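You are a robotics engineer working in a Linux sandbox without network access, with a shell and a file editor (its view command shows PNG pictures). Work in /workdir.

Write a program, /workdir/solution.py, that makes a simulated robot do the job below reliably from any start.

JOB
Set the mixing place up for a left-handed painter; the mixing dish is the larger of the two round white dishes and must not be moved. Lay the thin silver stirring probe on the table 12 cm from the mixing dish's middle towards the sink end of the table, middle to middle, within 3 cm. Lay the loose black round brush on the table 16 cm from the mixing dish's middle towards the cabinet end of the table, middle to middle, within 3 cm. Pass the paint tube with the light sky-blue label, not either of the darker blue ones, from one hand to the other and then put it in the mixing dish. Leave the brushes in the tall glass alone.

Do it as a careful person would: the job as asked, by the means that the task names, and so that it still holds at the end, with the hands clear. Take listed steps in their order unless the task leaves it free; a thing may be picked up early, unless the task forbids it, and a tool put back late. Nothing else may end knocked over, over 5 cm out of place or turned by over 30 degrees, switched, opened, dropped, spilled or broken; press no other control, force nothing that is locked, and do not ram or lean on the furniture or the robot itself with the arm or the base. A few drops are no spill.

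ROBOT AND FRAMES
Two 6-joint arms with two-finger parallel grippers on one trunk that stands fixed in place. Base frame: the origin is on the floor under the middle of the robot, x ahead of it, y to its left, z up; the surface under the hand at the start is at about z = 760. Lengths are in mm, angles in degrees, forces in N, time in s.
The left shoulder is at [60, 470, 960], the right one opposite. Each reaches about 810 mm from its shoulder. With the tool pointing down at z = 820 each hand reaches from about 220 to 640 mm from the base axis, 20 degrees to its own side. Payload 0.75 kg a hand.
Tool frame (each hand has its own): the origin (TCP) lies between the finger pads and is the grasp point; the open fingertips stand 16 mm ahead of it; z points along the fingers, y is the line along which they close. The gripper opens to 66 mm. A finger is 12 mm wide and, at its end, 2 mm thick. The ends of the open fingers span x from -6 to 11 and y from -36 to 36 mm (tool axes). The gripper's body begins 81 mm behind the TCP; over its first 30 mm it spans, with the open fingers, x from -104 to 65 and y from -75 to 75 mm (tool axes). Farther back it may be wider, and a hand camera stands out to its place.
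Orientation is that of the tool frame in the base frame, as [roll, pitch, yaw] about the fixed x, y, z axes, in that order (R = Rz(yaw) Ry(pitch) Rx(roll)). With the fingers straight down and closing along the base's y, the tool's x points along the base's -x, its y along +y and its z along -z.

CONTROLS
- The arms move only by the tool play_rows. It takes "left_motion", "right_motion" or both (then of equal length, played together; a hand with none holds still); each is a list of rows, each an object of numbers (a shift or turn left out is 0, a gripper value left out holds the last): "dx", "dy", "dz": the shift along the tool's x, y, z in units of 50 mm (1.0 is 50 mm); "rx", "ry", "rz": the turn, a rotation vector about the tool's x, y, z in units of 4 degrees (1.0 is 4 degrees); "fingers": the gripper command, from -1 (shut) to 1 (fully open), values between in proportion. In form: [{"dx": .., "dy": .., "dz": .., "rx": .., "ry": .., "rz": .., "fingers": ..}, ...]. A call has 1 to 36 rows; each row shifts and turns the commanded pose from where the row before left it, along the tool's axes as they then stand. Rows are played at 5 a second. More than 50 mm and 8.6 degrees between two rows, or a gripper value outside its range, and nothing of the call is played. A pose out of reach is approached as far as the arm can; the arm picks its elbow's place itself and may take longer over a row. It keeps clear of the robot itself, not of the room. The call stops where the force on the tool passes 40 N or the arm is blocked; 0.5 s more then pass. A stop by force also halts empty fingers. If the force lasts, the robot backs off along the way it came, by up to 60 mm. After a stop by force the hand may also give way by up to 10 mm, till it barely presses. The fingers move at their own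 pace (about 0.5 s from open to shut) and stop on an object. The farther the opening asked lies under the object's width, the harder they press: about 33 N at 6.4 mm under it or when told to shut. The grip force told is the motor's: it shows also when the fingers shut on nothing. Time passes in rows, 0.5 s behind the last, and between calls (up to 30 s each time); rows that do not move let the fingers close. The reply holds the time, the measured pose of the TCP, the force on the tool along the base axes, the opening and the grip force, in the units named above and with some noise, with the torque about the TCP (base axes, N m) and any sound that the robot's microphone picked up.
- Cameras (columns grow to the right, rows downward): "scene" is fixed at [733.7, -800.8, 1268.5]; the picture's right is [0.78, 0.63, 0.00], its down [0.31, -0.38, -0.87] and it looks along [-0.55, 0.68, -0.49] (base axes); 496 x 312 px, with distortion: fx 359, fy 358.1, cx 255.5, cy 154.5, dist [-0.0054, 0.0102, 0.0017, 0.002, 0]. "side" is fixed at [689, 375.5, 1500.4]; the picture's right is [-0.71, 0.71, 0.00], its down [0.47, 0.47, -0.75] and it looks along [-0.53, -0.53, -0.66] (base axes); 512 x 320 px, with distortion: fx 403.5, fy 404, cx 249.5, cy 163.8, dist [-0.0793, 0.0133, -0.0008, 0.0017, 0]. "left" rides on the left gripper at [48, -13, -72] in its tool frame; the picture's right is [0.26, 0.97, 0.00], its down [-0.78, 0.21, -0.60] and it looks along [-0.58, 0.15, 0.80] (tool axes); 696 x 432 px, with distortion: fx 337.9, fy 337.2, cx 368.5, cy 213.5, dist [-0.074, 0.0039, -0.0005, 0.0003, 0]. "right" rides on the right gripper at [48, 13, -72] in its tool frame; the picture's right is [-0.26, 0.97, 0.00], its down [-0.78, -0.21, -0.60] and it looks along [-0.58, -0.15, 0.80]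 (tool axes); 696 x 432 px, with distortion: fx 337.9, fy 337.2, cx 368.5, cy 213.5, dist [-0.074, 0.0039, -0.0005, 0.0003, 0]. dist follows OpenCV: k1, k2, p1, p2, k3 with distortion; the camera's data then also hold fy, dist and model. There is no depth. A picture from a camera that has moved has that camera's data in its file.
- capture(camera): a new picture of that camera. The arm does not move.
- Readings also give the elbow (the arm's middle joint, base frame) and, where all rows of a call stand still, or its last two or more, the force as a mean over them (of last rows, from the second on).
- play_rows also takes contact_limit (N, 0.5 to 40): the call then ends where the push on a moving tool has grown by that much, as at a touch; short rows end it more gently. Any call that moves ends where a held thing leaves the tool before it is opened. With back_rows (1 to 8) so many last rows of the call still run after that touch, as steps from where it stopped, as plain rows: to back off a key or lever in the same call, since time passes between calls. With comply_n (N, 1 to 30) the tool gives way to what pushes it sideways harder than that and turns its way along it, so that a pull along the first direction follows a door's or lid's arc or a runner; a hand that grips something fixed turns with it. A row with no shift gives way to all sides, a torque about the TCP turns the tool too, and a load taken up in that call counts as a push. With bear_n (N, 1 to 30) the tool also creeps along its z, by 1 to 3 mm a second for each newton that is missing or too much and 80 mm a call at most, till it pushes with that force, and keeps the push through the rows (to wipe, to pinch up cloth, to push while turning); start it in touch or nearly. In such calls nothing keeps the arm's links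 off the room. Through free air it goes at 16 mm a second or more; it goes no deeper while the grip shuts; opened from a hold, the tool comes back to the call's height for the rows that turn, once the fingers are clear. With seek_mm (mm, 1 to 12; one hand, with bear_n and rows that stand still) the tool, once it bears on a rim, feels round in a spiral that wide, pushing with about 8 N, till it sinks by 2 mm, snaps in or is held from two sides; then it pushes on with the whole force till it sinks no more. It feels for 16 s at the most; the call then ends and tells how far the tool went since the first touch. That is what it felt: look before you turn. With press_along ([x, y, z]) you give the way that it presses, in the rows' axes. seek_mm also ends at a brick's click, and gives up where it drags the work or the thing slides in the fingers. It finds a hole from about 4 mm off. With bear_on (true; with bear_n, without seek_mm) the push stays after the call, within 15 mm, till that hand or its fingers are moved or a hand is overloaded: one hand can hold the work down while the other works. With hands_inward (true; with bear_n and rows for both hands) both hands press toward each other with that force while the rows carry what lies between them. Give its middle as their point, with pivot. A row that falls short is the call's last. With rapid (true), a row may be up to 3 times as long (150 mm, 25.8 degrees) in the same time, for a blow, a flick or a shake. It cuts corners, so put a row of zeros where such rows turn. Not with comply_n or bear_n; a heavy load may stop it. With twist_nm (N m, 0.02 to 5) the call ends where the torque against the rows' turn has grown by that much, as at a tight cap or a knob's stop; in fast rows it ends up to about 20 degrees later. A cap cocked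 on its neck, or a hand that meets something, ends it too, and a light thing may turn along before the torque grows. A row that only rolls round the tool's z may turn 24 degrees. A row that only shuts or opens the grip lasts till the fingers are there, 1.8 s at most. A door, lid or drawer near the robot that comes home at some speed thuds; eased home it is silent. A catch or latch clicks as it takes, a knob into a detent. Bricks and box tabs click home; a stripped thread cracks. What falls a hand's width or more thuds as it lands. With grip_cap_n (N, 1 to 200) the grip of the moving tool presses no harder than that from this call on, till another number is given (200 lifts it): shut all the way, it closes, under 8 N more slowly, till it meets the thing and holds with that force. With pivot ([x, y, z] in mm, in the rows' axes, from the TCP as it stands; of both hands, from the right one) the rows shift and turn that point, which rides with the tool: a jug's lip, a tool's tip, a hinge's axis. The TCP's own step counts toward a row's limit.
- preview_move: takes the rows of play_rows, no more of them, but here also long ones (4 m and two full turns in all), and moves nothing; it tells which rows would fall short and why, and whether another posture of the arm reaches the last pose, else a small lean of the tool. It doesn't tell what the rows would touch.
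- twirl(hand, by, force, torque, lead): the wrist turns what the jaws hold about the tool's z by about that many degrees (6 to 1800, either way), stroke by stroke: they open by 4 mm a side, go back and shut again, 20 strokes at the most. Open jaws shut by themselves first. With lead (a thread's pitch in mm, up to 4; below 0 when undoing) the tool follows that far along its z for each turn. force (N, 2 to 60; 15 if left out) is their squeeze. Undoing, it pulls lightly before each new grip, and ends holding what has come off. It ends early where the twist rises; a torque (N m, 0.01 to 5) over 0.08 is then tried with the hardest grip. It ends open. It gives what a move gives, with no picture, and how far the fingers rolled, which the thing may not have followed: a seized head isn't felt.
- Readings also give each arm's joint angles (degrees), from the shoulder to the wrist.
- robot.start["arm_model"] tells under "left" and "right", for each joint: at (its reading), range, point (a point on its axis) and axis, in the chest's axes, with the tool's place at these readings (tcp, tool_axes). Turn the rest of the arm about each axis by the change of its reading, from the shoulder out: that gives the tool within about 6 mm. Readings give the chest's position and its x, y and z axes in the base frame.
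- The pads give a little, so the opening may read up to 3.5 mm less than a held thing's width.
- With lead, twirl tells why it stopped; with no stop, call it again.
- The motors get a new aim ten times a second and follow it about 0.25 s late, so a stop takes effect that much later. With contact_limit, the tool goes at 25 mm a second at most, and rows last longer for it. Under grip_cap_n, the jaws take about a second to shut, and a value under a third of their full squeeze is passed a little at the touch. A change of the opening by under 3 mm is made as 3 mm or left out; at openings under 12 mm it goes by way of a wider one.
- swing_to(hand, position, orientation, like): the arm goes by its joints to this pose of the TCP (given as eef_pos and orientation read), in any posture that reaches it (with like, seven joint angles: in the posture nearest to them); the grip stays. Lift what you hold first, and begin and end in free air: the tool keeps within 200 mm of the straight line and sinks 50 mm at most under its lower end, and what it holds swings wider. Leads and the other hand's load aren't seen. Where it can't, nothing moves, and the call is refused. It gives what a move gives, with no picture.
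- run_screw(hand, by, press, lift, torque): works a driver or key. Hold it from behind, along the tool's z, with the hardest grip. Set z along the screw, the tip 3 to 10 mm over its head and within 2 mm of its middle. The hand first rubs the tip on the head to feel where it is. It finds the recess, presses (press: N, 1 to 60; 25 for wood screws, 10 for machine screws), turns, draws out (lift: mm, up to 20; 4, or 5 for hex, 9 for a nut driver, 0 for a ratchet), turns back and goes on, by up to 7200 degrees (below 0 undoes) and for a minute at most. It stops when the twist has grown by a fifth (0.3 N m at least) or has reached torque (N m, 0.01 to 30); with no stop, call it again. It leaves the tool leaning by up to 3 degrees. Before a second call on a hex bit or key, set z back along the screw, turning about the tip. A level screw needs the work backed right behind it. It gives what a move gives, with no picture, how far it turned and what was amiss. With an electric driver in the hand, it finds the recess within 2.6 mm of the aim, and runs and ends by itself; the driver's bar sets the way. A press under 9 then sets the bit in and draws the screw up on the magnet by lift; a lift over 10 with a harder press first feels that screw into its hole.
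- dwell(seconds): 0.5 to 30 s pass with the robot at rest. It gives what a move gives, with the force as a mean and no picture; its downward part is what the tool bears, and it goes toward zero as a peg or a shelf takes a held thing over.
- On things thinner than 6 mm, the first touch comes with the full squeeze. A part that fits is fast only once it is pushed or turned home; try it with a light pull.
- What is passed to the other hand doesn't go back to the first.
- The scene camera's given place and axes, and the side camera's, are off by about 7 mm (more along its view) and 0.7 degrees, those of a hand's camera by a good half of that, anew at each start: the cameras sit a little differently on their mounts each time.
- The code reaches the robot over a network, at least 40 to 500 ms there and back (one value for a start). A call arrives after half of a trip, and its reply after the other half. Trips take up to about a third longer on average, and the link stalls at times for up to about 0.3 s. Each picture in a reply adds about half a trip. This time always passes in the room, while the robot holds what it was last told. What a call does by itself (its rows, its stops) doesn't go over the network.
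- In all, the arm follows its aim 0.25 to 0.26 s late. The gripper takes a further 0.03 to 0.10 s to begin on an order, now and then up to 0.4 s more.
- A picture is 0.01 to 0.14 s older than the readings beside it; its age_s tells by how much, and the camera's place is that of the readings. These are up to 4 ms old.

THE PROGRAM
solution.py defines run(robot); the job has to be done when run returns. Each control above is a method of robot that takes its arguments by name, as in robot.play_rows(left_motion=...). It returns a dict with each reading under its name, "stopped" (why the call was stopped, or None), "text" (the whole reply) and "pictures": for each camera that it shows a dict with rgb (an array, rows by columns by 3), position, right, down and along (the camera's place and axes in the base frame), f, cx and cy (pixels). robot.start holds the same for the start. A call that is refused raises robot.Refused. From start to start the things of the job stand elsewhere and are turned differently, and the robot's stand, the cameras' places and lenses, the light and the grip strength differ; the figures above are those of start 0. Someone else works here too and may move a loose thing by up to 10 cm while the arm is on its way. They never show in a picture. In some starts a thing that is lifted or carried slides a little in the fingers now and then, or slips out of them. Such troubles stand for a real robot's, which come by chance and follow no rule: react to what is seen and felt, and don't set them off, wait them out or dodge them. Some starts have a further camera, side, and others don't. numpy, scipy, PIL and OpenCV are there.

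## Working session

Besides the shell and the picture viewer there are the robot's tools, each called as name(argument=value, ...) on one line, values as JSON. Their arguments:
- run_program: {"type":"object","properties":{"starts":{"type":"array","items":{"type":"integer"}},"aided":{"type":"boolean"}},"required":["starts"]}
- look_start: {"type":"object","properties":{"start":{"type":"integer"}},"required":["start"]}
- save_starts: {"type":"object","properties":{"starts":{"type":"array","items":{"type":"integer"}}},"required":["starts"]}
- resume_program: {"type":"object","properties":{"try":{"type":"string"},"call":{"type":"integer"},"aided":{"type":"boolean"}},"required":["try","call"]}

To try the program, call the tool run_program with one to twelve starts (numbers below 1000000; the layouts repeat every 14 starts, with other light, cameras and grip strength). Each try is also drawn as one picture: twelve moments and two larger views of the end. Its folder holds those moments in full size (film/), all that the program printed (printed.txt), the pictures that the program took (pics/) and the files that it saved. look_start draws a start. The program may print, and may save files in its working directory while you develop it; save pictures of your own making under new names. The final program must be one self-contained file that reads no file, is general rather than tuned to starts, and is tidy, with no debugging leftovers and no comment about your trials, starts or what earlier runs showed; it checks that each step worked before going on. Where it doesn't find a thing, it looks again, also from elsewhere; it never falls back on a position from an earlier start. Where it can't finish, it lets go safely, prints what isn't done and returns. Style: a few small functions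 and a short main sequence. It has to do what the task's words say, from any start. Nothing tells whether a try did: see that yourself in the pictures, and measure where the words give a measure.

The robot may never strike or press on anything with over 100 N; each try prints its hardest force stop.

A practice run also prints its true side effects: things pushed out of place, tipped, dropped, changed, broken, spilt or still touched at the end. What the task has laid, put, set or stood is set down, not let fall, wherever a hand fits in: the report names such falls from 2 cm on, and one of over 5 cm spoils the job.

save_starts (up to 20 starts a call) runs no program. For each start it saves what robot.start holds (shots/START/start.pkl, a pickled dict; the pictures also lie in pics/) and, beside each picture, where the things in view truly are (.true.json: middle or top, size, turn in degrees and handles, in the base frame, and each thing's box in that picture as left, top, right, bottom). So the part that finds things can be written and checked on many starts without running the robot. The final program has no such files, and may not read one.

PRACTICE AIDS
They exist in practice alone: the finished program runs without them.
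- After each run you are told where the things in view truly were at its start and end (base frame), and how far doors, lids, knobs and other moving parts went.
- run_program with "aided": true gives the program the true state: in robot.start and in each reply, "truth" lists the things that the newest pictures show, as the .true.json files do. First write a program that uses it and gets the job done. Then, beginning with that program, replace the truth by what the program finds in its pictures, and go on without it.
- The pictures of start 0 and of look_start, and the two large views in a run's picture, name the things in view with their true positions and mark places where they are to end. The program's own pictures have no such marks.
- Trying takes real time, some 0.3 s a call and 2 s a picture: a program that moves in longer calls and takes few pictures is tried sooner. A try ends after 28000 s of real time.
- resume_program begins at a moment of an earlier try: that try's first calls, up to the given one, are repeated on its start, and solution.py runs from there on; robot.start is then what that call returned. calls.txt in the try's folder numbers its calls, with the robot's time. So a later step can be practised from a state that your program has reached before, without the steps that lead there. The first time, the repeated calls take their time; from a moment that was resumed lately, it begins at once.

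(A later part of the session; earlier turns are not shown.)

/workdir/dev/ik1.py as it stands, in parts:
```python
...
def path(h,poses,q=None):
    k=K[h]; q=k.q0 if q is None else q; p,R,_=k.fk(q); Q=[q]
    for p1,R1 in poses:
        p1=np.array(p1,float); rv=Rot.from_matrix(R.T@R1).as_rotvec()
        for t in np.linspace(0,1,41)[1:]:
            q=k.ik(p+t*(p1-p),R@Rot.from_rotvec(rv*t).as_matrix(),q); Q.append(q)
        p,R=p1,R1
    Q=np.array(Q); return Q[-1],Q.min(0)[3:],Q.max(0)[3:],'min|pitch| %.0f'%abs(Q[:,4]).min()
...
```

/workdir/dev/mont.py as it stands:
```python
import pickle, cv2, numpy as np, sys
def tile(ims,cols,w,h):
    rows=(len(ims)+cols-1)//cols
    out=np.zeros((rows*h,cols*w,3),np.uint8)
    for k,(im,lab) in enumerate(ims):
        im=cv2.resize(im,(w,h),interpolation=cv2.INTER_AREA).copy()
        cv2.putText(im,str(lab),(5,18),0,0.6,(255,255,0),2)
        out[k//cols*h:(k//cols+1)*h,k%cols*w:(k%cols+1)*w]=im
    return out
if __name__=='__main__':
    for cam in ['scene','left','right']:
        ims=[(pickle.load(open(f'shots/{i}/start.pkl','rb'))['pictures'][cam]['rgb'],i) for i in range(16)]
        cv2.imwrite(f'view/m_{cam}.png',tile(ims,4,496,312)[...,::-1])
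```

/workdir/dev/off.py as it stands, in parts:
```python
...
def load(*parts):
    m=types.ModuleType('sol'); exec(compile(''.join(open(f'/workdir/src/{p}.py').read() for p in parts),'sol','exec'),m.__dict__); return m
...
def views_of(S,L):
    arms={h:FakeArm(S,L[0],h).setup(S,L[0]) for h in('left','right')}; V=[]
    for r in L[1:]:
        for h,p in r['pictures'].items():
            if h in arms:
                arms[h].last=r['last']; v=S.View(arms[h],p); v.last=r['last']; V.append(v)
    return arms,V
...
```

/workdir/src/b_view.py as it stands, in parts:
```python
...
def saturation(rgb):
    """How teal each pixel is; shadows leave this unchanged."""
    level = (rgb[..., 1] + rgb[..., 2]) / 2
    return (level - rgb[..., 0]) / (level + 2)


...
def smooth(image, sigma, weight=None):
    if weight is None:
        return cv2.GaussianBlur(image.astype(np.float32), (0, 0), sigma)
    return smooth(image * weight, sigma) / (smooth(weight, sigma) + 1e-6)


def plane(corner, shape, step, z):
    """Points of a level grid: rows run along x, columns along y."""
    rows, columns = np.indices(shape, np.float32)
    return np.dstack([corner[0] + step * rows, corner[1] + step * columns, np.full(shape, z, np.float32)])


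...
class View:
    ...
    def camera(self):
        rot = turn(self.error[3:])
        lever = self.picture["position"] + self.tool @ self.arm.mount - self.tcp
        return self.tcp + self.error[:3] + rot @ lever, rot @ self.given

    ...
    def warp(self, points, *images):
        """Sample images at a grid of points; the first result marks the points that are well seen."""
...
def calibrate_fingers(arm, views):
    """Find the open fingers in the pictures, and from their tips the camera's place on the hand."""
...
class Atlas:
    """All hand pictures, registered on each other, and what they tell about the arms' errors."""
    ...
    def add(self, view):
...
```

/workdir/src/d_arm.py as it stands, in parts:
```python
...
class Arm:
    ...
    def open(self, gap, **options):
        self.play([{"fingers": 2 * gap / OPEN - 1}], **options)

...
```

run_program(starts=[20,21,22,23,24,25,26], aided=true)

```text
start 20: the program ran to its end; ended at 48 s after 43 calls; force stops 0; side effects: none; picture: runs/006_start20/film.png
truly, at the start (base frame, mm): stirring probe middle [379.0, -201.0, 764.0], turned 0.0 degrees; painting table middle [600.0, -500.0, 380.0], turned -90.0 degrees; round brush middle [363.0, -330.0, 764.0], turned 0.0 degrees; cerulean blue tube middle [451.0, -257.0, 768.0], turned -112.0 degrees; mixing dish middle [365.0, 30.0, 773.0], turned -90.0 degrees; cerulean blue tube cap middle [485.0, -271.0, 770.0], turned -112.0 degrees; arylide yellow deep half pan middle [567.0, -383.0, 765.0], turned 4.0 degrees; quinacridone gold half pan middle [548.0, -440.0, 765.0], turned 12.0 degrees; quinacridone burnt orange half pan middle [564.0, -425.0, 765.0], turned -55.0 degrees; quinacridone red half pan middle [566.0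, -450.0, 765.0], turned -98.0 degrees; naphthol red half pan middle [558.0, -470.0, 765.0], turned -92.0 degrees; alizarin crimson half pan middle [558.0, -491.0, 765.0], turned -91.0 degrees; arylide yellow deep tube middle [624.0, -386.0, 768.0], turned -105.0 degrees; quinacridone burnt orange tube middle [617.0, -428.0, 768.0], turned -97.0 degrees; ultramarine blue half pan middle [557.0, -518.0, 765.0], turned -84.0 degrees; quinacridone red tube middle [614.0, -450.0, 768.0], turned -97.0 degrees
truly, at the end (base frame, mm): stirring probe middle [379.0, -201.0, 764.0], turned 0.0 degrees; painting table middle [600.0, -500.0, 380.0], turned -90.0 degrees; round brush middle [363.0, -330.0, 764.0], turned 0.0 degrees; cerulean blue tube middle [451.0, -257.0, 768.0], turned -112.0 degrees; mixing dish middle [365.0, 30.0, 773.0], turned -90.0 degrees; cerulean blue tube cap middle [485.0, -271.0, 770.0], turned -112.0 degrees; arylide yellow deep half pan middle [567.0, -383.0, 765.0], turned 4.0 degrees; quinacridone burnt orange half pan middle [564.0, -425.0, 765.0], turned -55.0 degrees; quinacridone gold half pan middle [548.0, -440.0, 765.0], turned 12.0 degrees; arylide yellow deep tube middle [624.0, -386.0, 768.0], turned -105.0 degrees; quinacridone red half pan middle [566.0, -450.0, 765.0], turned -98.0 degrees; flat brush middle [666.0, -200.0, 764.0], turned 88.0 degrees; naphthol red half pan middle [558.0, -470.0, 765.0], turned -92.0 degrees; quinacridone burnt orange tube middle [617.0, -428.0, 768.0], turned -97.0 degrees; arylide yellow deep tube cap middle [660.0, -396.0, 771.0], turned -105.0 degrees; quinacridone red tube middle [614.0, -450.0, 768.0], turned -97.0 degrees
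truly, parts that move: mister button slides from 0 (shut) to 6 (open) mm: -0 at the start, -0 to -0 on the way, -0 at the end
True [ 2.1 -4.8  4. ]
True [ 3.2 -4.2  0.8]
stirring probe [ 379. -201.  820.] 0 every row is in reach
round brush [ 363. -330.  820.] 0 every row is in reach
cerulean blue tube [ 451. -257.  820.] -22.38013505195957 every row is in reach
cpu 13 pics 16 calls 27 t 47.5

start 21: the program ran to its end; ended at 47 s after 43 calls; force stops 0; side effects: none; picture: runs/006_start21/film.png
truly, at the start (base frame, mm): stirring probe middle [475.0, -252.0, 764.0], turned 0.0 degrees; painting table middle [650.0, -550.0, 380.0], turned -90.0 degrees; round brush middle [355.0, -450.0, 764.0], turned 0.0 degrees; cerulean blue tube middle [259.0, -383.0, 768.0], turned 79.0 degrees; mixing dish middle [464.0, -80.0, 773.0], turned -90.0 degrees; cerulean blue tube cap middle [223.0, -375.0, 770.0], turned 79.0 degrees; quinacridone gold half pan middle [598.0, -490.0, 765.0], turned 12.0 degrees; arylide yellow deep half pan middle [617.0, -433.0, 765.0], turned 4.0 degrees; quinacridone burnt orange half pan middle [614.0, -475.0, 765.0], turned -56.0 degrees; naphthol red half pan middle [608.0, -520.0, 765.0], turned -92.0 degrees; quinacridone red half pan middle [616.0, -501.0, 765.0], turned -98.0 degrees; alizarin crimson half pan middle [608.0, -541.0, 765.0], turned -91.0 degrees; ultramarine blue half pan middle [607.0, -568.0, 765.0], turned -84.0 degrees; french ultramarine half pan middle [603.0, -592.0, 765.0], turned -84.0 degrees; quinacridone burnt orange tube middle [667.0, -478.0, 768.0], turned -97.0 degrees; quinacridone red tube middle [664.0, -500.0, 768.0], turned -97.0 degrees
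truly, at the end (base frame, mm): stirring probe middle [475.0, -252.0, 764.0], turned 0.0 degrees; painting table middle [650.0, -550.0, 380.0], turned -90.0 degrees; round brush middle [355.0, -450.0, 764.0], turned 0.0 degrees; cerulean blue tube middle [259.0, -383.0, 768.0], turned 79.0 degrees; mixing dish middle [464.0, -80.0, 773.0], turned -90.0 degrees; cerulean blue tube cap middle [223.0, -375.0, 770.0], turned 79.0 degrees; sponge middle [620.0, 347.0, 926.0]; quinacridone gold half pan middle [598.0, -490.0, 765.0], turned 12.0 degrees; arylide yellow deep half pan middle [617.0, -433.0, 765.0], turned 4.0 degrees; quinacridone burnt orange half pan middle [614.0, -475.0, 765.0], turned -56.0 degrees; naphthol red half pan middle [608.0, -520.0, 765.0], turned -92.0 degrees; quinacridone red half pan middle [616.0, -501.0, 765.0], turned -98.0 degrees; alizarin crimson half pan middle [608.0, -541.0, 765.0], turned -91.0 degrees; ultramarine blue half pan middle [607.0, -568.0, 765.0], turned -84.0 degrees; french ultramarine half pan middle [603.0, -592.0, 765.0], turned -84.0 degrees; quinacridone gold tube middle [584.0, -644.0, 766.0], turned 3.0 degrees
truly, parts that move: mister button slides from 0 (shut) to 6 (open) mm: -0 at the start, -0 to -0 on the way, -0 at the end
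True [-0.8 -0.6  0.1]
True [-0.5 -1.8  2.9]
stirring probe [ 475. -252.  820.] 0 every row is in reach
round brush [ 355. -450.  820.] 0 every row is in reach
cerulean blue tube [ 259. -383.  820.] -12.528807709151522 every row is in reach
cpu 14 pics 16 calls 27 t 47.3

start 22: the program ran to its end; ended at 49 s after 43 calls; force stops 0; side effects: none; picture: runs/006_start22/film.png
truly, at the start (base frame, mm): stirring probe middle [464.0, -165.0, 764.0], turned 0.0 degrees; painting table middle [600.0, -500.0, 380.0], turned -90.0 degrees; round brush middle [455.0, -315.0, 764.0], turned 0.0 degrees; cerulean blue tube middle [325.0, -292.0, 768.0], turned -155.0 degrees; mixing dish middle [374.0, 24.0, 773.0], turned -90.0 degrees; cerulean blue tube cap middle [341.0, -325.0, 770.0], turned -155.0 degrees; arylide yellow deep half pan middle [567.0, -383.0, 765.0], turned 4.0 degrees; quinacridone gold half pan middle [548.0, -440.0, 765.0], turned 12.0 degrees; quinacridone burnt orange half pan middle [564.0, -425.0, 765.0], turned -56.0 degrees
truly, at the end (base frame, mm): stirring probe middle [464.0, -165.0, 764.0], turned 0.0 degrees; painting table middle [600.0, -500.0, 380.0], turned -90.0 degrees; round brush middle [455.0, -315.0, 764.0], turned 0.0 degrees; cerulean blue tube middle [325.0, -292.0, 768.0], turned -155.0 degrees; mixing dish middle [374.0, 24.0, 773.0], turned -90.0 degrees; cerulean blue tube cap middle [341.0, -325.0, 770.0], turned -155.0 degrees; sponge middle [570.0, 397.0, 926.0]; arylide yellow deep half pan middle [567.0, -383.0, 765.0], turned 4.0 degrees; quinacridone gold half pan middle [548.0, -440.0, 765.0], turned 12.0 degrees; quinacridone burnt orange half pan middle [564.0, -425.0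, 765.0], turned -56.0 degrees; quinacridone red half pan middle [566.0, -451.0, 765.0], turned -98.0 degrees; naphthol red half pan middle [558.0, -470.0, 765.0], turned -92.0 degrees; alizarin crimson half pan middle [558.0, -491.0, 765.0], turned -91.0 degrees; arylide yellow deep tube middle [624.0, -387.0, 768.0], turned -105.0 degrees; ultramarine blue half pan middle [557.0, -518.0, 765.0], turned -84.0 degrees; quinacridone burnt orange tube middle [617.0, -428.0, 768.0], turned -97.0 degrees
truly, parts that move: mister button slides from 0 (shut) to 6 (open) mm: -0 at the start, -0 to -0 on the way, -0 at the end
True [-1.3  1.8 -5.1]
True [-1.  -0.5  0.6]
stirring probe [ 464. -165.  820.] 0 every row is in reach
round brush [ 455. -315.  820.] 0 every row is in reach
cerulean blue tube [ 325. -292.  820.] -64.13364320590549 every row is in reach
cpu 12 pics 16 calls 27 t 49.4

start 23: the program ran to its end; ended at 49 s after 36 calls; force stops 0; side effects: none; picture: runs/006_start23/film.png
truly, at the start (base frame, mm): stirring probe middle [471.0, -238.0, 764.0], turned 0.0 degrees; painting table middle [600.0, -500.0, 380.0], turned -90.0 degrees; round brush middle [423.0, -471.0, 764.0], turned 0.0 degrees; cerulean blue tube middle [228.0, -363.0, 768.0], turned 123.0 degrees; mixing dish middle [371.0, -80.0, 773.0], turned -90.0 degrees; quinacridone gold half pan middle [548.0, -440.0, 765.0], turned 12.0 degrees; quinacridone burnt orange half pan middle [564.0, -425.0, 765.0], turned -56.0 degrees; arylide yellow deep half pan middle [567.0, -383.0, 765.0], turned 4.0 degrees; naphthol red half pan middle [558.0, -470.0, 765.0], turned -92.0 degrees; quinacridone red half pan middle [566.0, -451.0, 765.0], turned -98.0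 degrees; alizarin crimson half pan middle [558.0, -491.0, 765.0], turned -91.0 degrees; ultramarine blue half pan middle [557.0, -518.0, 765.0], turned -84.0 degrees; french ultramarine half pan middle [553.0, -542.0, 765.0], turned -84.0 degrees; quinacridone burnt orange tube middle [617.0, -428.0, 768.0], turned -97.0 degrees; quinacridone red tube middle [614.0, -450.0, 768.0], turned -97.0 degrees; arylide yellow deep tube middle [624.0, -387.0, 768.0], turned -105.0 degrees
truly, at the end (base frame, mm): stirring probe middle [471.0, -238.0, 764.0], turned 0.0 degrees; painting table middle [600.0, -500.0, 380.0], turned -90.0 degrees; round brush middle [423.0, -471.0, 764.0], turned 0.0 degrees; cerulean blue tube middle [228.0, -363.0, 768.0], turned 123.0 degrees; mixing dish middle [371.0, -80.0, 773.0], turned -90.0 degrees; quinacridone gold half pan middle [548.0, -440.0, 765.0], turned 12.0 degrees; naphthol red half pan middle [558.0, -470.0, 765.0], turned -92.0 degrees; alizarin crimson half pan middle [558.0, -491.0, 765.0], turned -91.0 degrees; ultramarine blue half pan middle [557.0, -518.0, 765.0], turned -84.0 degrees; quinacridone red half pan middle [566.0, -451.0, 765.0], turned -98.0 degrees; french ultramarine half pan middle [553.0, -542.0, 765.0], turned -84.0 degrees; quinacridone burnt orange half pan middle [564.0, -425.0, 765.0], turned -56.0 degrees; quinacridone gold tube middle [534.0, -594.0, 766.0], turned 3.0 degrees; sap green half pan middle [555.0, -562.0, 765.0], turned -92.0 degrees; arylide yellow deep half pan middle [567.0, -383.0, 765.0], turned 4.0 degrees; leaf green half pan middle [555.0, -585.0, 765.0], turned -88.0 degrees
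truly, parts that move: mister button slides from 0 (shut) to 6 (open) mm: -0 at the start, -0 to -0 on the way, -0 at the end
True [-3.2 -3.8  5. ]
True [ 1.9  2.3 -1.6]
stirring probe [ 471. -238.  820.] 0 every row is in reach
round brush [ 423. -471.  820.] 0 every row is in reach
cpu 10 pics 14 calls 22 t 48.9

start 24: the program ran to its end; ended at 52 s after 43 calls; force stops 0; side effects: none; picture: runs/006_start24/film.png
truly, at the start (base frame, mm): stirring probe middle [335.0, -187.0, 764.0], turned 0.0 degrees; painting table middle [600.0, -500.0, 380.0], turned -90.0 degrees; round brush middle [335.0, -280.0, 764.0], turned 0.0 degrees; cerulean blue tube middle [228.0, -332.0, 768.0], turned 47.0 degrees; mixing dish middle [315.0, 18.0, 773.0], turned -90.0 degrees; cerulean blue tube cap middle [201.0, -307.0, 770.0], turned 47.0 degrees; arylide yellow deep half pan middle [567.0, -383.0, 765.0], turned 4.0 degrees; quinacridone gold half pan middle [548.0, -440.0, 765.0], turned 12.0 degrees; quinacridone burnt orange half pan middle [564.0, -425.0, 765.0], turned -55.0 degrees; quinacridone red half pan middle [566.0, -450.0, 765.0], turned -98.0 degrees; naphthol red half pan middle [558.0, -470.0, 765.0], turned -92.0 degrees; mister button middle [695.0, 190.0, 871.0], slid to -0.0 (shut 0.0, open 6.0); alizarin crimson half pan middle [558.0, -491.0, 765.0], turned -91.0 degrees; mister pump head middle [695.0, 190.0, 813.0], turned -90.0 degrees; ultramarine blue half pan middle [557.0, -518.0, 765.0], turned -84.0 degrees; arylide yellow deep tube middle [624.0, -386.0, 768.0], turned -105.0 degrees
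truly, at the end (base frame, mm): stirring probe middle [335.0, -187.0, 764.0], turned 0.0 degrees; painting table middle [600.0, -500.0, 380.0], turned -90.0 degrees; round brush middle [335.0, -280.0, 764.0], turned 0.0 degrees; cerulean blue tube middle [228.0, -332.0, 768.0], turned 47.0 degrees; mixing dish middle [315.0, 18.0, 773.0], turned -90.0 degrees; cerulean blue tube cap middle [201.0, -307.0, 770.0], turned 47.0 degrees; sponge middle [570.0, 397.0, 926.0]; quinacridone gold half pan middle [548.0, -440.0, 765.0], turned 12.0 degrees; arylide yellow deep half pan middle [567.0, -383.0, 765.0], turned 4.0 degrees; quinacridone burnt orange half pan middle [564.0, -425.0, 765.0], turned -55.0 degrees; naphthol red half pan middle [558.0, -470.0, 765.0], turned -92.0 degrees; quinacridone red half pan middle [566.0, -450.0, 765.0], turned -98.0 degrees; alizarin crimson half pan middle [558.0, -491.0, 765.0], turned -91.0 degrees; ultramarine blue half pan middle [557.0, -518.0, 765.0], turned -84.0 degrees; french ultramarine half pan middle [553.0, -542.0, 765.0], turned -84.0 degrees; quinacridone gold tube middle [534.0, -594.0, 766.0], turned 3.0 degrees
truly, parts that move: mister button slides from 0 (shut) to 6 (open) mm: -0 at the start, -0 to -0 on the way, -0 at the end
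True [-0.1  0.6 -4. ]
True [ 0.7  2.  -1.1]
stirring probe [ 335. -187.  820.] 0 every row is in reach
round brush [ 335. -280.  820.] 0 every row is in reach
cerulean blue tube [ 228. -332.  820.] -42.79740183823418 every row is in reach
cpu 12 pics 16 calls 27 t 51.8

start 25: the program ran to its end; ended at 56 s after 44 calls; force stops 0; side effects: none; picture: runs/006_start25/film.png
truly, at the start (base frame, mm): stirring probe middle [443.0, -167.0, 764.0], turned 0.0 degrees; painting table middle [600.0, -400.0, 380.0], turned -90.0 degrees; round brush middle [350.0, -217.0, 764.0], turned 0.0 degrees; cerulean blue tube middle [249.0, -298.0, 768.0], turned 35.0 degrees; mixing dish middle [435.0, 69.0, 773.0], turned -90.0 degrees; cerulean blue tube cap middle [227.0, -268.0, 770.0], turned 35.0 degrees; mister button middle [695.0, 290.0, 871.0], slid to -0.0 (shut 0.0, open 6.0); flat brush middle [666.0, -100.0, 764.0], turned 88.0 degrees; arylide yellow deep half pan middle [567.0, -283.0, 765.0], turned 4.0 degrees; mister pump head middle [695.0, 290.0, 813.0], turned -90.0 degrees; quinacridone gold half pan middle [548.0, -340.0, 765.0], turned 12.0 degrees; quinacridone burnt orange half pan middle [564.0, -325.0, 765.0], turned -56.0 degrees
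truly, at the end (base frame, mm): stirring probe middle [443.0, -167.0, 764.0], turned 0.0 degrees; painting table middle [600.0, -400.0, 380.0], turned -90.0 degrees; round brush middle [350.0, -217.0, 764.0], turned 0.0 degrees; cerulean blue tube middle [249.0, -298.0, 768.0], turned 35.0 degrees; mixing dish middle [435.0, 69.0, 773.0], turned -90.0 degrees; cerulean blue tube cap middle [227.0, -268.0, 770.0], turned 35.0 degrees; sponge middle [570.0, 497.0, 926.0]; quinacridone gold half pan middle [548.0, -340.0, 765.0], turned 12.0 degrees; quinacridone burnt orange half pan middle [564.0, -325.0, 765.0], turned -56.0 degrees; naphthol red half pan middle [558.0, -370.0, 765.0], turned -92.0 degrees; arylide yellow deep half pan middle [567.0, -283.0, 765.0], turned 4.0 degrees; quinacridone red half pan middle [566.0, -351.0, 765.0], turned -98.0 degrees; quinacridone gold tube middle [534.0, -494.0, 766.0], turned 3.0 degrees; quinacridone red tube middle [614.0, -350.0, 768.0], turned -97.0 degrees; quinacridone burnt orange tube middle [617.0, -328.0, 768.0], turned -97.0 degrees; naphthol red tube middle [612.0, -373.0, 768.0], turned -96.0 degrees
truly, parts that move: mister button slides from 0 (shut) to 6 (open) mm: -0 at the start, -0 to -0 on the way, -0 at the end; palette tin lid turns from 0 (shut) to 182 (open) degrees: 182 at the start, 182 to 182 on the way, 182 at the end
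True [-5.4 -3.2  5.3]
True [-4.1  3.6  3.1]
stirring probe [ 443. -167.  820.] 0 every row is in reach
round brush [ 350. -217.  820.] 0 every row is in reach
cerulean blue tube [ 249. -298.  820.] -53.7461622625552 every row is in reach
cpu 12 pics 16 calls 28 t 56.4

start 26: the program ran to its end; ended at 48 s after 42 calls; force stops 0; side effects: none; picture: runs/006_start26/film.png
truly, at the start (base frame, mm): stirring probe middle [422.0, -149.0, 764.0], turned 0.0 degrees; painting table middle [600.0, -450.0, 380.0], turned -90.0 degrees; round brush middle [315.0, -251.0, 764.0], turned 0.0 degrees; cerulean blue tube middle [287.0, -193.0, 768.0], turned 157.0 degrees; mixing dish middle [418.0, 53.0, 773.0], turned -90.0 degrees; cerulean blue tube cap middle [272.0, -228.0, 770.0], turned 157.0 degrees; arylide yellow deep half pan middle [567.0, -333.0, 765.0], turned 4.0 degrees; quinacridone gold half pan middle [548.0, -390.0, 765.0], turned 12.0 degrees; quinacridone burnt orange half pan middle [564.0, -375.0, 765.0], turned -56.0 degrees; quinacridone red half pan middle [566.0, -401.0, 765.0], turned -98.0 degrees; naphthol red half pan middle [558.0, -420.0, 765.0], turned -92.0 degrees; arylide yellow deep tube middle [624.0, -337.0, 768.0], turned -105.0 degrees; mister button middle [695.0, 240.0, 871.0], slid to -0.0 (shut 0.0, open 6.0); alizarin crimson half pan middle [558.0, -441.0, 765.0], turned -91.0 degrees; quinacridone burnt orange tube middle [617.0, -378.0, 768.0], turned -97.0 degrees; mister pump head middle [695.0, 240.0, 813.0], turned -90.0 degrees
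truly, at the end (base frame, mm): stirring probe middle [422.0, -149.0, 764.0], turned 0.0 degrees; painting table middle [600.0, -450.0, 380.0], turned -90.0 degrees; round brush middle [315.0, -251.0, 764.0], turned 0.0 degrees; cerulean blue tube middle [287.0, -193.0, 768.0], turned 157.0 degrees; mixing dish middle [418.0, 53.0, 773.0], turned -90.0 degrees; cerulean blue tube cap middle [272.0, -228.0, 770.0], turned 157.0 degrees; sponge middle [570.0, 447.0, 926.0]; arylide yellow deep half pan middle [567.0, -333.0, 765.0], turned 4.0 degrees; quinacridone gold half pan middle [548.0, -390.0, 765.0], turned 12.0 degrees; quinacridone burnt orange half pan middle [564.0, -375.0, 765.0], turned -56.0 degrees; quinacridone red half pan middle [566.0, -401.0, 765.0], turned -98.0 degrees; naphthol red half pan middle [558.0, -420.0, 765.0], turned -92.0 degrees; alizarin crimson half pan middle [558.0, -441.0, 765.0], turned -91.0 degrees; arylide yellow deep tube middle [624.0, -337.0, 768.0], turned -105.0 degrees; quinacridone burnt orange tube middle [617.0, -378.0, 768.0], turned -97.0 degrees; ultramarine blue half pan middle [557.0, -468.0, 765.0], turned -84.0 degrees
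truly, parts that move: mister button slides from 0 (shut) to 6 (open) mm: -0 at the start, -0 to -0 on the way, -0 at the end; palette tin lid turns from 0 (shut) to 182 (open) degrees: 182 at the start, 182 to 182 on the way, 182 at the end
True [-0.9  0.8 -2.1]
True [-3.4 -1.5 -0.4]
stirring probe [ 422. -149.  820.] 0 every row is in reach
round brush [ 315. -251.  820.] 0 every row is in reach
cerulean blue tube [ 287. -193.  820.] 66.80140948635182 every row is in reach
cpu 13 pics 16 calls 26 t 47.9
```

```bash
cd /workdir; cat > dev/cache.py <<'E'
import sys; sys.path.insert(0,'/workdir/dev')
from off import *
import os, json, glob
def get(S,d,ncal=(4,5)):
    L=pickle.load(open(f'{d}/log.pkl','rb')); arms,V=views_of(S,L)
    f=f'{d}/fit2.pkl'
    if not os.path.exists(f):
        for a,n in zip(arms.values(),ncal): S.calibrate_fingers(a,[v for v in V if v.arm is a][:n])
        A=S.Atlas()
        for v in V: A.add(v)
        pickle.dump(([v.error for v in V],{h:(a.mount,a.fingers) for h,a in arms.items()}),open(f,'wb'))
    E,M=pickle.load(open(f,'rb'))
    for v,e in zip(V,E): v.error=e
    for h,a in arms.items(): a.mount,a.fingers=M[h]
    return L,V
def truth(st):
    return {t['name']:t for f in glob.glob(f'/workdir/shots/{st%14}/pics/*.true.json') for t in json.load(open(f))['things']}
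E
cat > dev/mos.py <<'E'
from cache import *
import cv2
from mont import tile
S=load('a_head','b_view'); ims=[]
for st in range(20,26):
    L,V=get(S,f'runs/006_start{st}')
    G=S.plane((170,-720),(250,520),2,764); out=np.zeros(G.shape,np.uint8); best=np.full(G.shape[:2],1e9)
    for v in V[:9]:
        seen,rgb=v.warp(G,v.rgb); d=np.linalg.norm(G-v.camera()[0],axis=-1); m=seen&(d<best); best[m]=d[m]; out[m]=rgb[m]
    ims.append((out[::-1,::-1],st))
cv2.imwrite('view/a.png',tile(ims,2,780,375)[...,::-1])
E
python dev/mos.py
```

```text
(no output)
```

View /workdir/view/a.png

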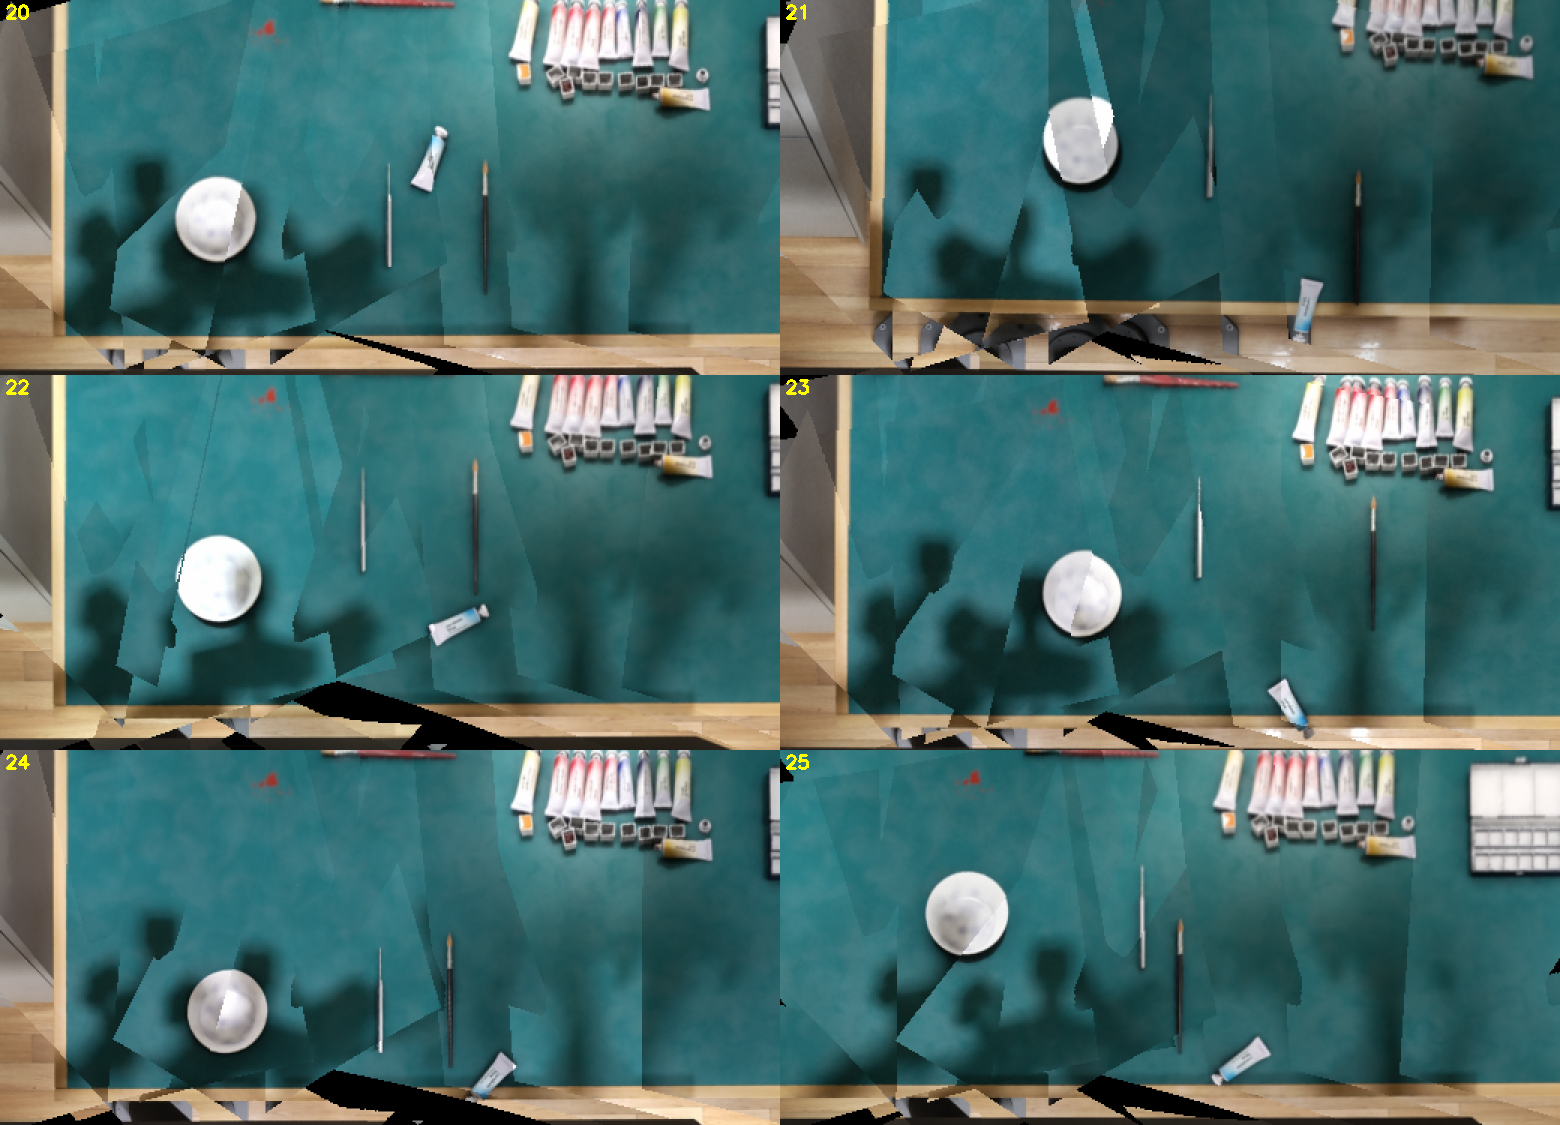

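```bash
cd /workdir; cat > src/c_find.py <<'E'
# ---------------------------------------------------------------- finding things

MAT, WARM, DARK, LIGHT, SKY = range(5)
GROUND = (MAT, WARM)


def ramp(value, low, high):
    return np.clip((value - low) / (high - low), 0, 1)


def colours(view):
    """For each pixel, its shares in the five kinds of colour."""
    rgb, mat = view.rgb, view.mat_colour
    tealness = saturation(rgb) / view.mat_tealness
    brightness = rgb[..., 1] / mat[1]
    blueness = smooth(rgb[..., 2], 1) / (smooth(rgb[..., 1], 1) + 1) / (mat[2] / mat[1])
    sky = ramp(blueness, 1.04, 1.12) * ramp(tealness, 0.25, 0.4) * ramp(brightness, 0.5, 0.8)
    teal = ramp(tealness, 0.5, 0.8) * ramp(brightness, 0.15, 0.3) * (1 - sky)
    warm = ramp(blueness, 0.88, 0.78) * ramp(brightness, 0.3, 0.5) * (1 - sky - teal)
    light = ramp(brightness, 0.45, 0.85) * (1 - sky - teal - warm)
    return np.dstack([teal, warm, 1 - sky - teal - warm - light, light, sky]).astype(np.float32)


def mosaic(views, corner, shape, step, z):
    """The colours on a level grid, each point from the nearest view that shows it; all zero where none does."""
    grid = plane(corner, shape, step, z)
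    result, nearest = np.zeros(shape + (5,), np.float32), np.full(shape, np.inf)
    for view in views:
        seen, *shares = view.warp(grid, *cv2.split(colours(view)))
        distance = np.linalg.norm(grid - view.camera()[0], axis=-1)
        better = seen & (distance < nearest)
        result[better], nearest[better] = np.dstack(shares)[better], distance[better]
    return result


E
cat > dev/mos.py <<'E'
from cache import *
import cv2
from mont import tile
S=load('a_head','b_view','c_find'); ims=[]
PAL=np.array([[0,110,0],[230,140,0],[120,0,0],[255,255,255],[0,100,255]])
for d in ['006_start20','006_start21','006_start23','006_start24','005_start9','005_start16']:
    L,V=get(S,f'runs/{d}')
    M=S.mosaic(V[:9] if '006' in d else V[:2]+V[4:6],(170,-720),(330,690),1.5,764)
    ims.append(((M@PAL).astype(np.uint8)[::-1,::-1],d))
cv2.imwrite('view/a.png',tile(ims,2,780,375)[...,::-1])
E
python dev/mos.py
```

```text
(no output)
```

View /workdir/view/a.png

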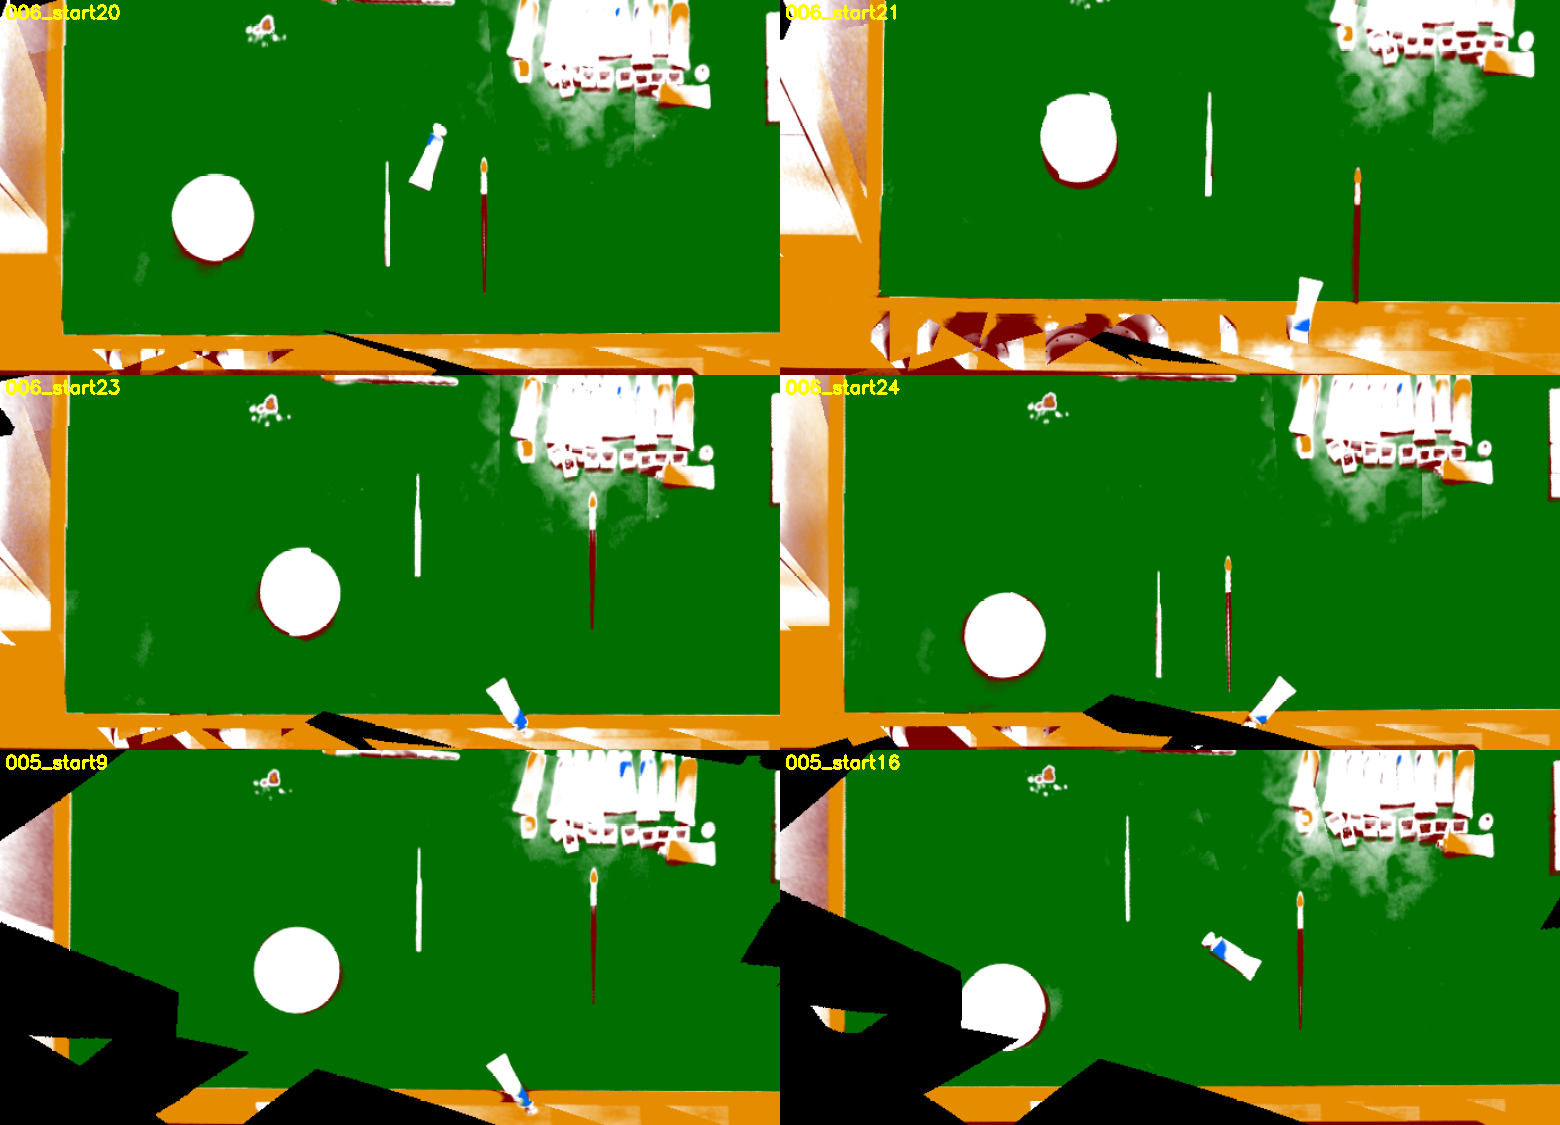

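```bash
cd /workdir; cat > dev/t1.py <<'E'
from cache import *
import cv2
S=load('a_head','b_view','c_find'); ims=[]
for d in ['006_start20','006_start22','006_start25','006_start26','005_start9','005_start16']:
    L,V=get(S,f'runs/{d}'); st=int(d.split('start')[1]); T=truth(st)
    tb=np.array(T['painting table']['centre'])-[600,-500,380]
    row=[]
    for c,h in ((np.array([625,-515.])+tb[:2],60),(np.array(T['cerulean blue tube']['centre'][:2]),60)):
        G=S.plane(c-h,(4*h,4*h),.5,770)
        o=[(v.warp(G,v.rgb),np.linalg.norm(G[2*h,2*h]-v.camera()[0])) for v in V]; o.sort(key=lambda x:-x[0][0].mean()+x[1]/3000)
        row.append(o[0][0][1].astype(np.uint8)[::-1,::-1])
    ims.append(np.vstack(row))
cv2.imwrite('view/a.png',np.hstack(ims)[...,::-1])
for k,im in enumerate(ims):
    for part in (im[:240],im[240:]):
        p=part.reshape(-1,3).astype(float); m=(p[:,2]/(p[:,1]+1)>1.13)&(p[:,2]-p[:,0]>25)&(p[:,2]>70); q=p[m]
        print(k,m.sum(),np.median(q,0),np.percentile((q[:,1]-q[:,0])/(q[:,2]-q[:,0]),[10,50,90]).round(2).tolist() if m.any() else '',end=' | ')
    print()
E
python dev/t1.py
```

```text
0 432 [161. 166. 205.] [-0.09, 0.07, 0.22] | 0 694 [ 80.  150.  187.5] [0.63, 0.66, 0.69] | 
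1 563 [152. 159. 194.] [-0.07, 0.1, 0.23] | 1 767 [ 82. 146. 180.] [0.63, 0.66, 0.68] | 
2 405 [154. 157. 196.] [-0.08, 0.09, 0.14] | 2 657 [ 78. 136. 170.] [0.59, 0.64, 0.67] | 
3 673 [132. 140. 182.] [0.03, 0.14, 0.37] | 3 796 [ 85. 143. 179.] [0.61, 0.64, 0.67] | 
4 6716 [135. 160. 191.] [0.36, 0.49, 0.61] | 4 19540 [ 33. 104. 120.] [0.51, 0.81, 0.83] | 
5 634 [140.5 147.5 184. ] [-0.09, 0.08, 0.19] | 5 921 [ 77. 149. 187.] [0.62, 0.67, 0.69] | 
```

View /workdir/view/a.png

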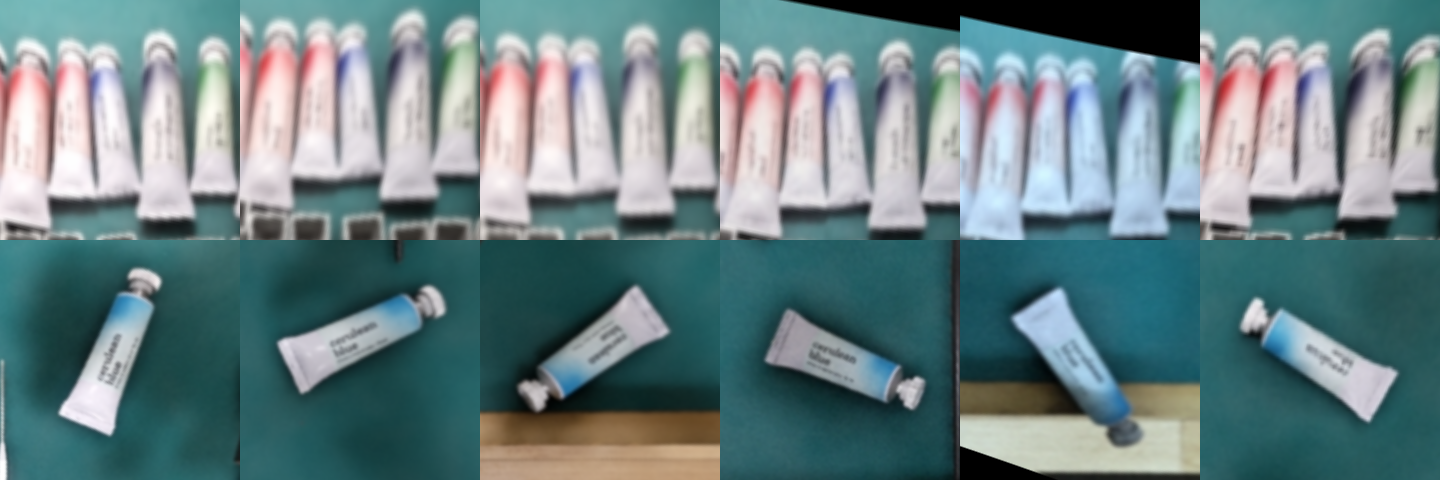

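```bash
cd /workdir; cat > dev/t2.py <<'E'
from cache import *
S=load('a_head','b_view','c_find')
for d in sorted(glob.glob('runs/00[56]_*')):
    L,V=get(S,d); st=int(d.split('start')[1]); T=truth(st)
    c=np.array(T['mixing dish']['centre'][:2]) if st!=3 else np.array([464,-116.])
    G=S.plane(c-20,(20,20),2,775)
    for h in ('left','right'):
        o=[(v.warp(G,v.rgb),v) for v in V if v.arm.name==h]; o=[(np.median(w[1].reshape(-1,3),0),v.mat_colour) for w,v in o if w[0].all()]
        mats=np.array([v.mat_colour for v in V if v.arm.name==h])
        if o:
            w,m=o[0]; print(st,h,'white',w,(w/w[1]).round(2).tolist(),'mat',m,(m/m[1]).round(2).tolist(),'B/G range',np.percentile(mats[:,2]/mats[:,1],[0,100]).round(2).tolist(),'G',mats[:,1].min(),mats[:,1].max())
E
python dev/t2.py
```

```text
16 left white [111.8 104.9 100.3] [1.0700000524520874, 1.0, 0.9599999785423279] mat [ 39.8  99.5 103.2] [0.4000000059604645, 1.0, 1.0399999618530273] B/G range [1.03, 1.04] G 93.48691 102.54694
16 right white [222.  218.3 222. ] [1.0199999809265137, 1.0, 1.0199999809265137] mat [39.8 92.9 96.5] [0.4300000071525574, 1.0, 1.0399999618530273] B/G range [1.01, 1.05] G 89.151306 119.31909
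3 left white [216.4 213.5 225.3] [1.0099999904632568, 1.0, 1.059999942779541] mat [ 34.8  93.2 101.8] [0.3700000047683716, 1.0, 1.090000033378601] B/G range [1.09, 1.09] G 89.70436 108.40236
3 right white [222.7 224.7 232.6] [0.9900000095367432, 1.0, 1.0399999618530273] mat [ 35.5  96.2 103.8] [0.3700000047683716, 1.0, 1.0800000429153442] B/G range [1.06, 1.08] G 84.17122 110.85254
8 left white [179.4 186.3 196.5] [0.9599999785423279, 1.0, 1.059999942779541] mat [ 40.  108.8 120.3] [0.3700000047683716, 1.0, 1.1100000143051147] B/G range [1.1, 1.11] G 97.00838 113.55295
8 right white [251.3 253.8 254.5] [0.9900000095367432, 1.0, 1.0] mat [ 48.6 121.6 128.8] [0.4000000059604645, 1.0, 1.059999942779541] B/G range [1.03, 1.06] G 98.463684 128.26292
9 left white [230.7 228.6 232.5] [1.0099999904632568, 1.0, 1.0199999809265137] mat [ 44.  110.2 115.1] [0.4000000059604645, 1.0, 1.0399999618530273] B/G range [1.04, 1.05] G 82.05373 110.24988
9 right white [148.6 172.4 191.1] [0.8600000143051147, 1.0, 1.1100000143051147] mat [ 36.2 108.2 124.3] [0.33000001311302185, 1.0, 1.149999976158142] B/G range [1.12, 1.15] G 91.73647 115.19844
20 left white [223.4 221.6 227.8] [1.0099999904632568, 1.0, 1.0299999713897705] mat [ 48.2 116.4 121.8] [0.4099999964237213, 1.0, 1.0499999523162842] B/G range [1.05, 1.05] G 112.20862 125.649
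20 right white [252.8 247.8 251.2] [1.0199999809265137, 1.0, 1.0099999904632568] mat [ 49.7 116.3 121.1] [0.4300000071525574, 1.0, 1.0399999618530273] B/G range [1.02, 1.05] G 99.55323 117.77801
21 left white [253.7 254.  254.1] [1.0, 1.0, 1.0] mat [ 51.2 126.2 135.4] [0.4099999964237213, 1.0, 1.0700000524520874] B/G range [1.07, 1.08] G 109.28086 126.24849
21 right white [196.4 196.5 201.5] [1.0, 1.0, 1.0299999713897705] mat [32.8 86.1 90.1] [0.3799999952316284, 1.0, 1.0499999523162842] B/G range [1.02, 1.05] G 72.75629 86.396835
22 left white [251.4 254.  254.3] [0.9900000095367432, 1.0, 1.0] mat [ 49.4 129.2 136.2] [0.3799999952316284, 1.0, 1.0499999523162842] B/G range [1.05, 1.06] G 115.79019 129.17047
22 right white [241.1 237.7 240.9] [1.0099999904632568, 1.0, 1.0099999904632568] mat [ 45.5 105.7 109.1] [0.4300000071525574, 1.0, 1.0299999713897705] B/G range [1.01, 1.05] G 94.48948 121.27922
23 left white [223.8 221.4 230.5] [1.0099999904632568, 1.0, 1.0399999618530273] mat [ 46.4 113.3 120.7] [0.4099999964237213, 1.0, 1.0700000524520874] B/G range [1.06, 1.07] G 107.407646 118.12132
23 right white [221.3 218.8 220.9] [1.0099999904632568, 1.0, 1.0099999904632568] mat [ 46.5 114.  118. ] [0.4099999964237213, 1.0, 1.0299999713897705] B/G range [1.01, 1.04] G 93.55807 114.04703
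24 left white [238.2 234.2 241.6] [1.0199999809265137, 1.0, 1.0299999713897705] mat [ 47.3 115.8 124.5] [0.4099999964237213, 1.0, 1.0800000429153442] B/G range [1.08, 1.08] G 113.94402 116.51881
24 right white [251.7 250.9 254.6] [1.0, 1.0, 1.0099999904632568] mat [ 47.1 110.2 116.7] [0.4300000071525574, 1.0, 1.059999942779541] B/G range [1.05, 1.07] G 84.971275 120.38403
25 left white [191.1 189.3 193.6] [1.0099999904632568, 1.0, 1.0199999809265137] mat [ 40.1 103.4 108.2] [0.38999998569488525, 1.0, 1.0499999523162842] B/G range [1.04, 1.05] G 103.386406 116.47275
25 right white [233.1 228.7 231.5] [1.0199999809265137, 1.0, 1.0099999904632568] mat [ 40.9  97.9 100.6] [0.41999998688697815, 1.0, 1.0299999713897705] B/G range [1.01, 1.04] G 85.83038 108.66046
26 left white [190.2 188.3 195.9] [1.0099999904632568, 1.0, 1.0399999618530273] mat [34.8 88.8 96.7] [0.38999998569488525, 1.0, 1.090000033378601] B/G range [1.09, 1.09] G 88.75988 99.25137
26 right white [231.5 230.3 234.9] [1.0099999904632568, 1.0, 1.0199999809265137] mat [ 43.6 105.7 111.5] [0.4099999964237213, 1.0, 1.059999942779541] B/G range [1.04, 1.07] G 92.49067 114.202484
```

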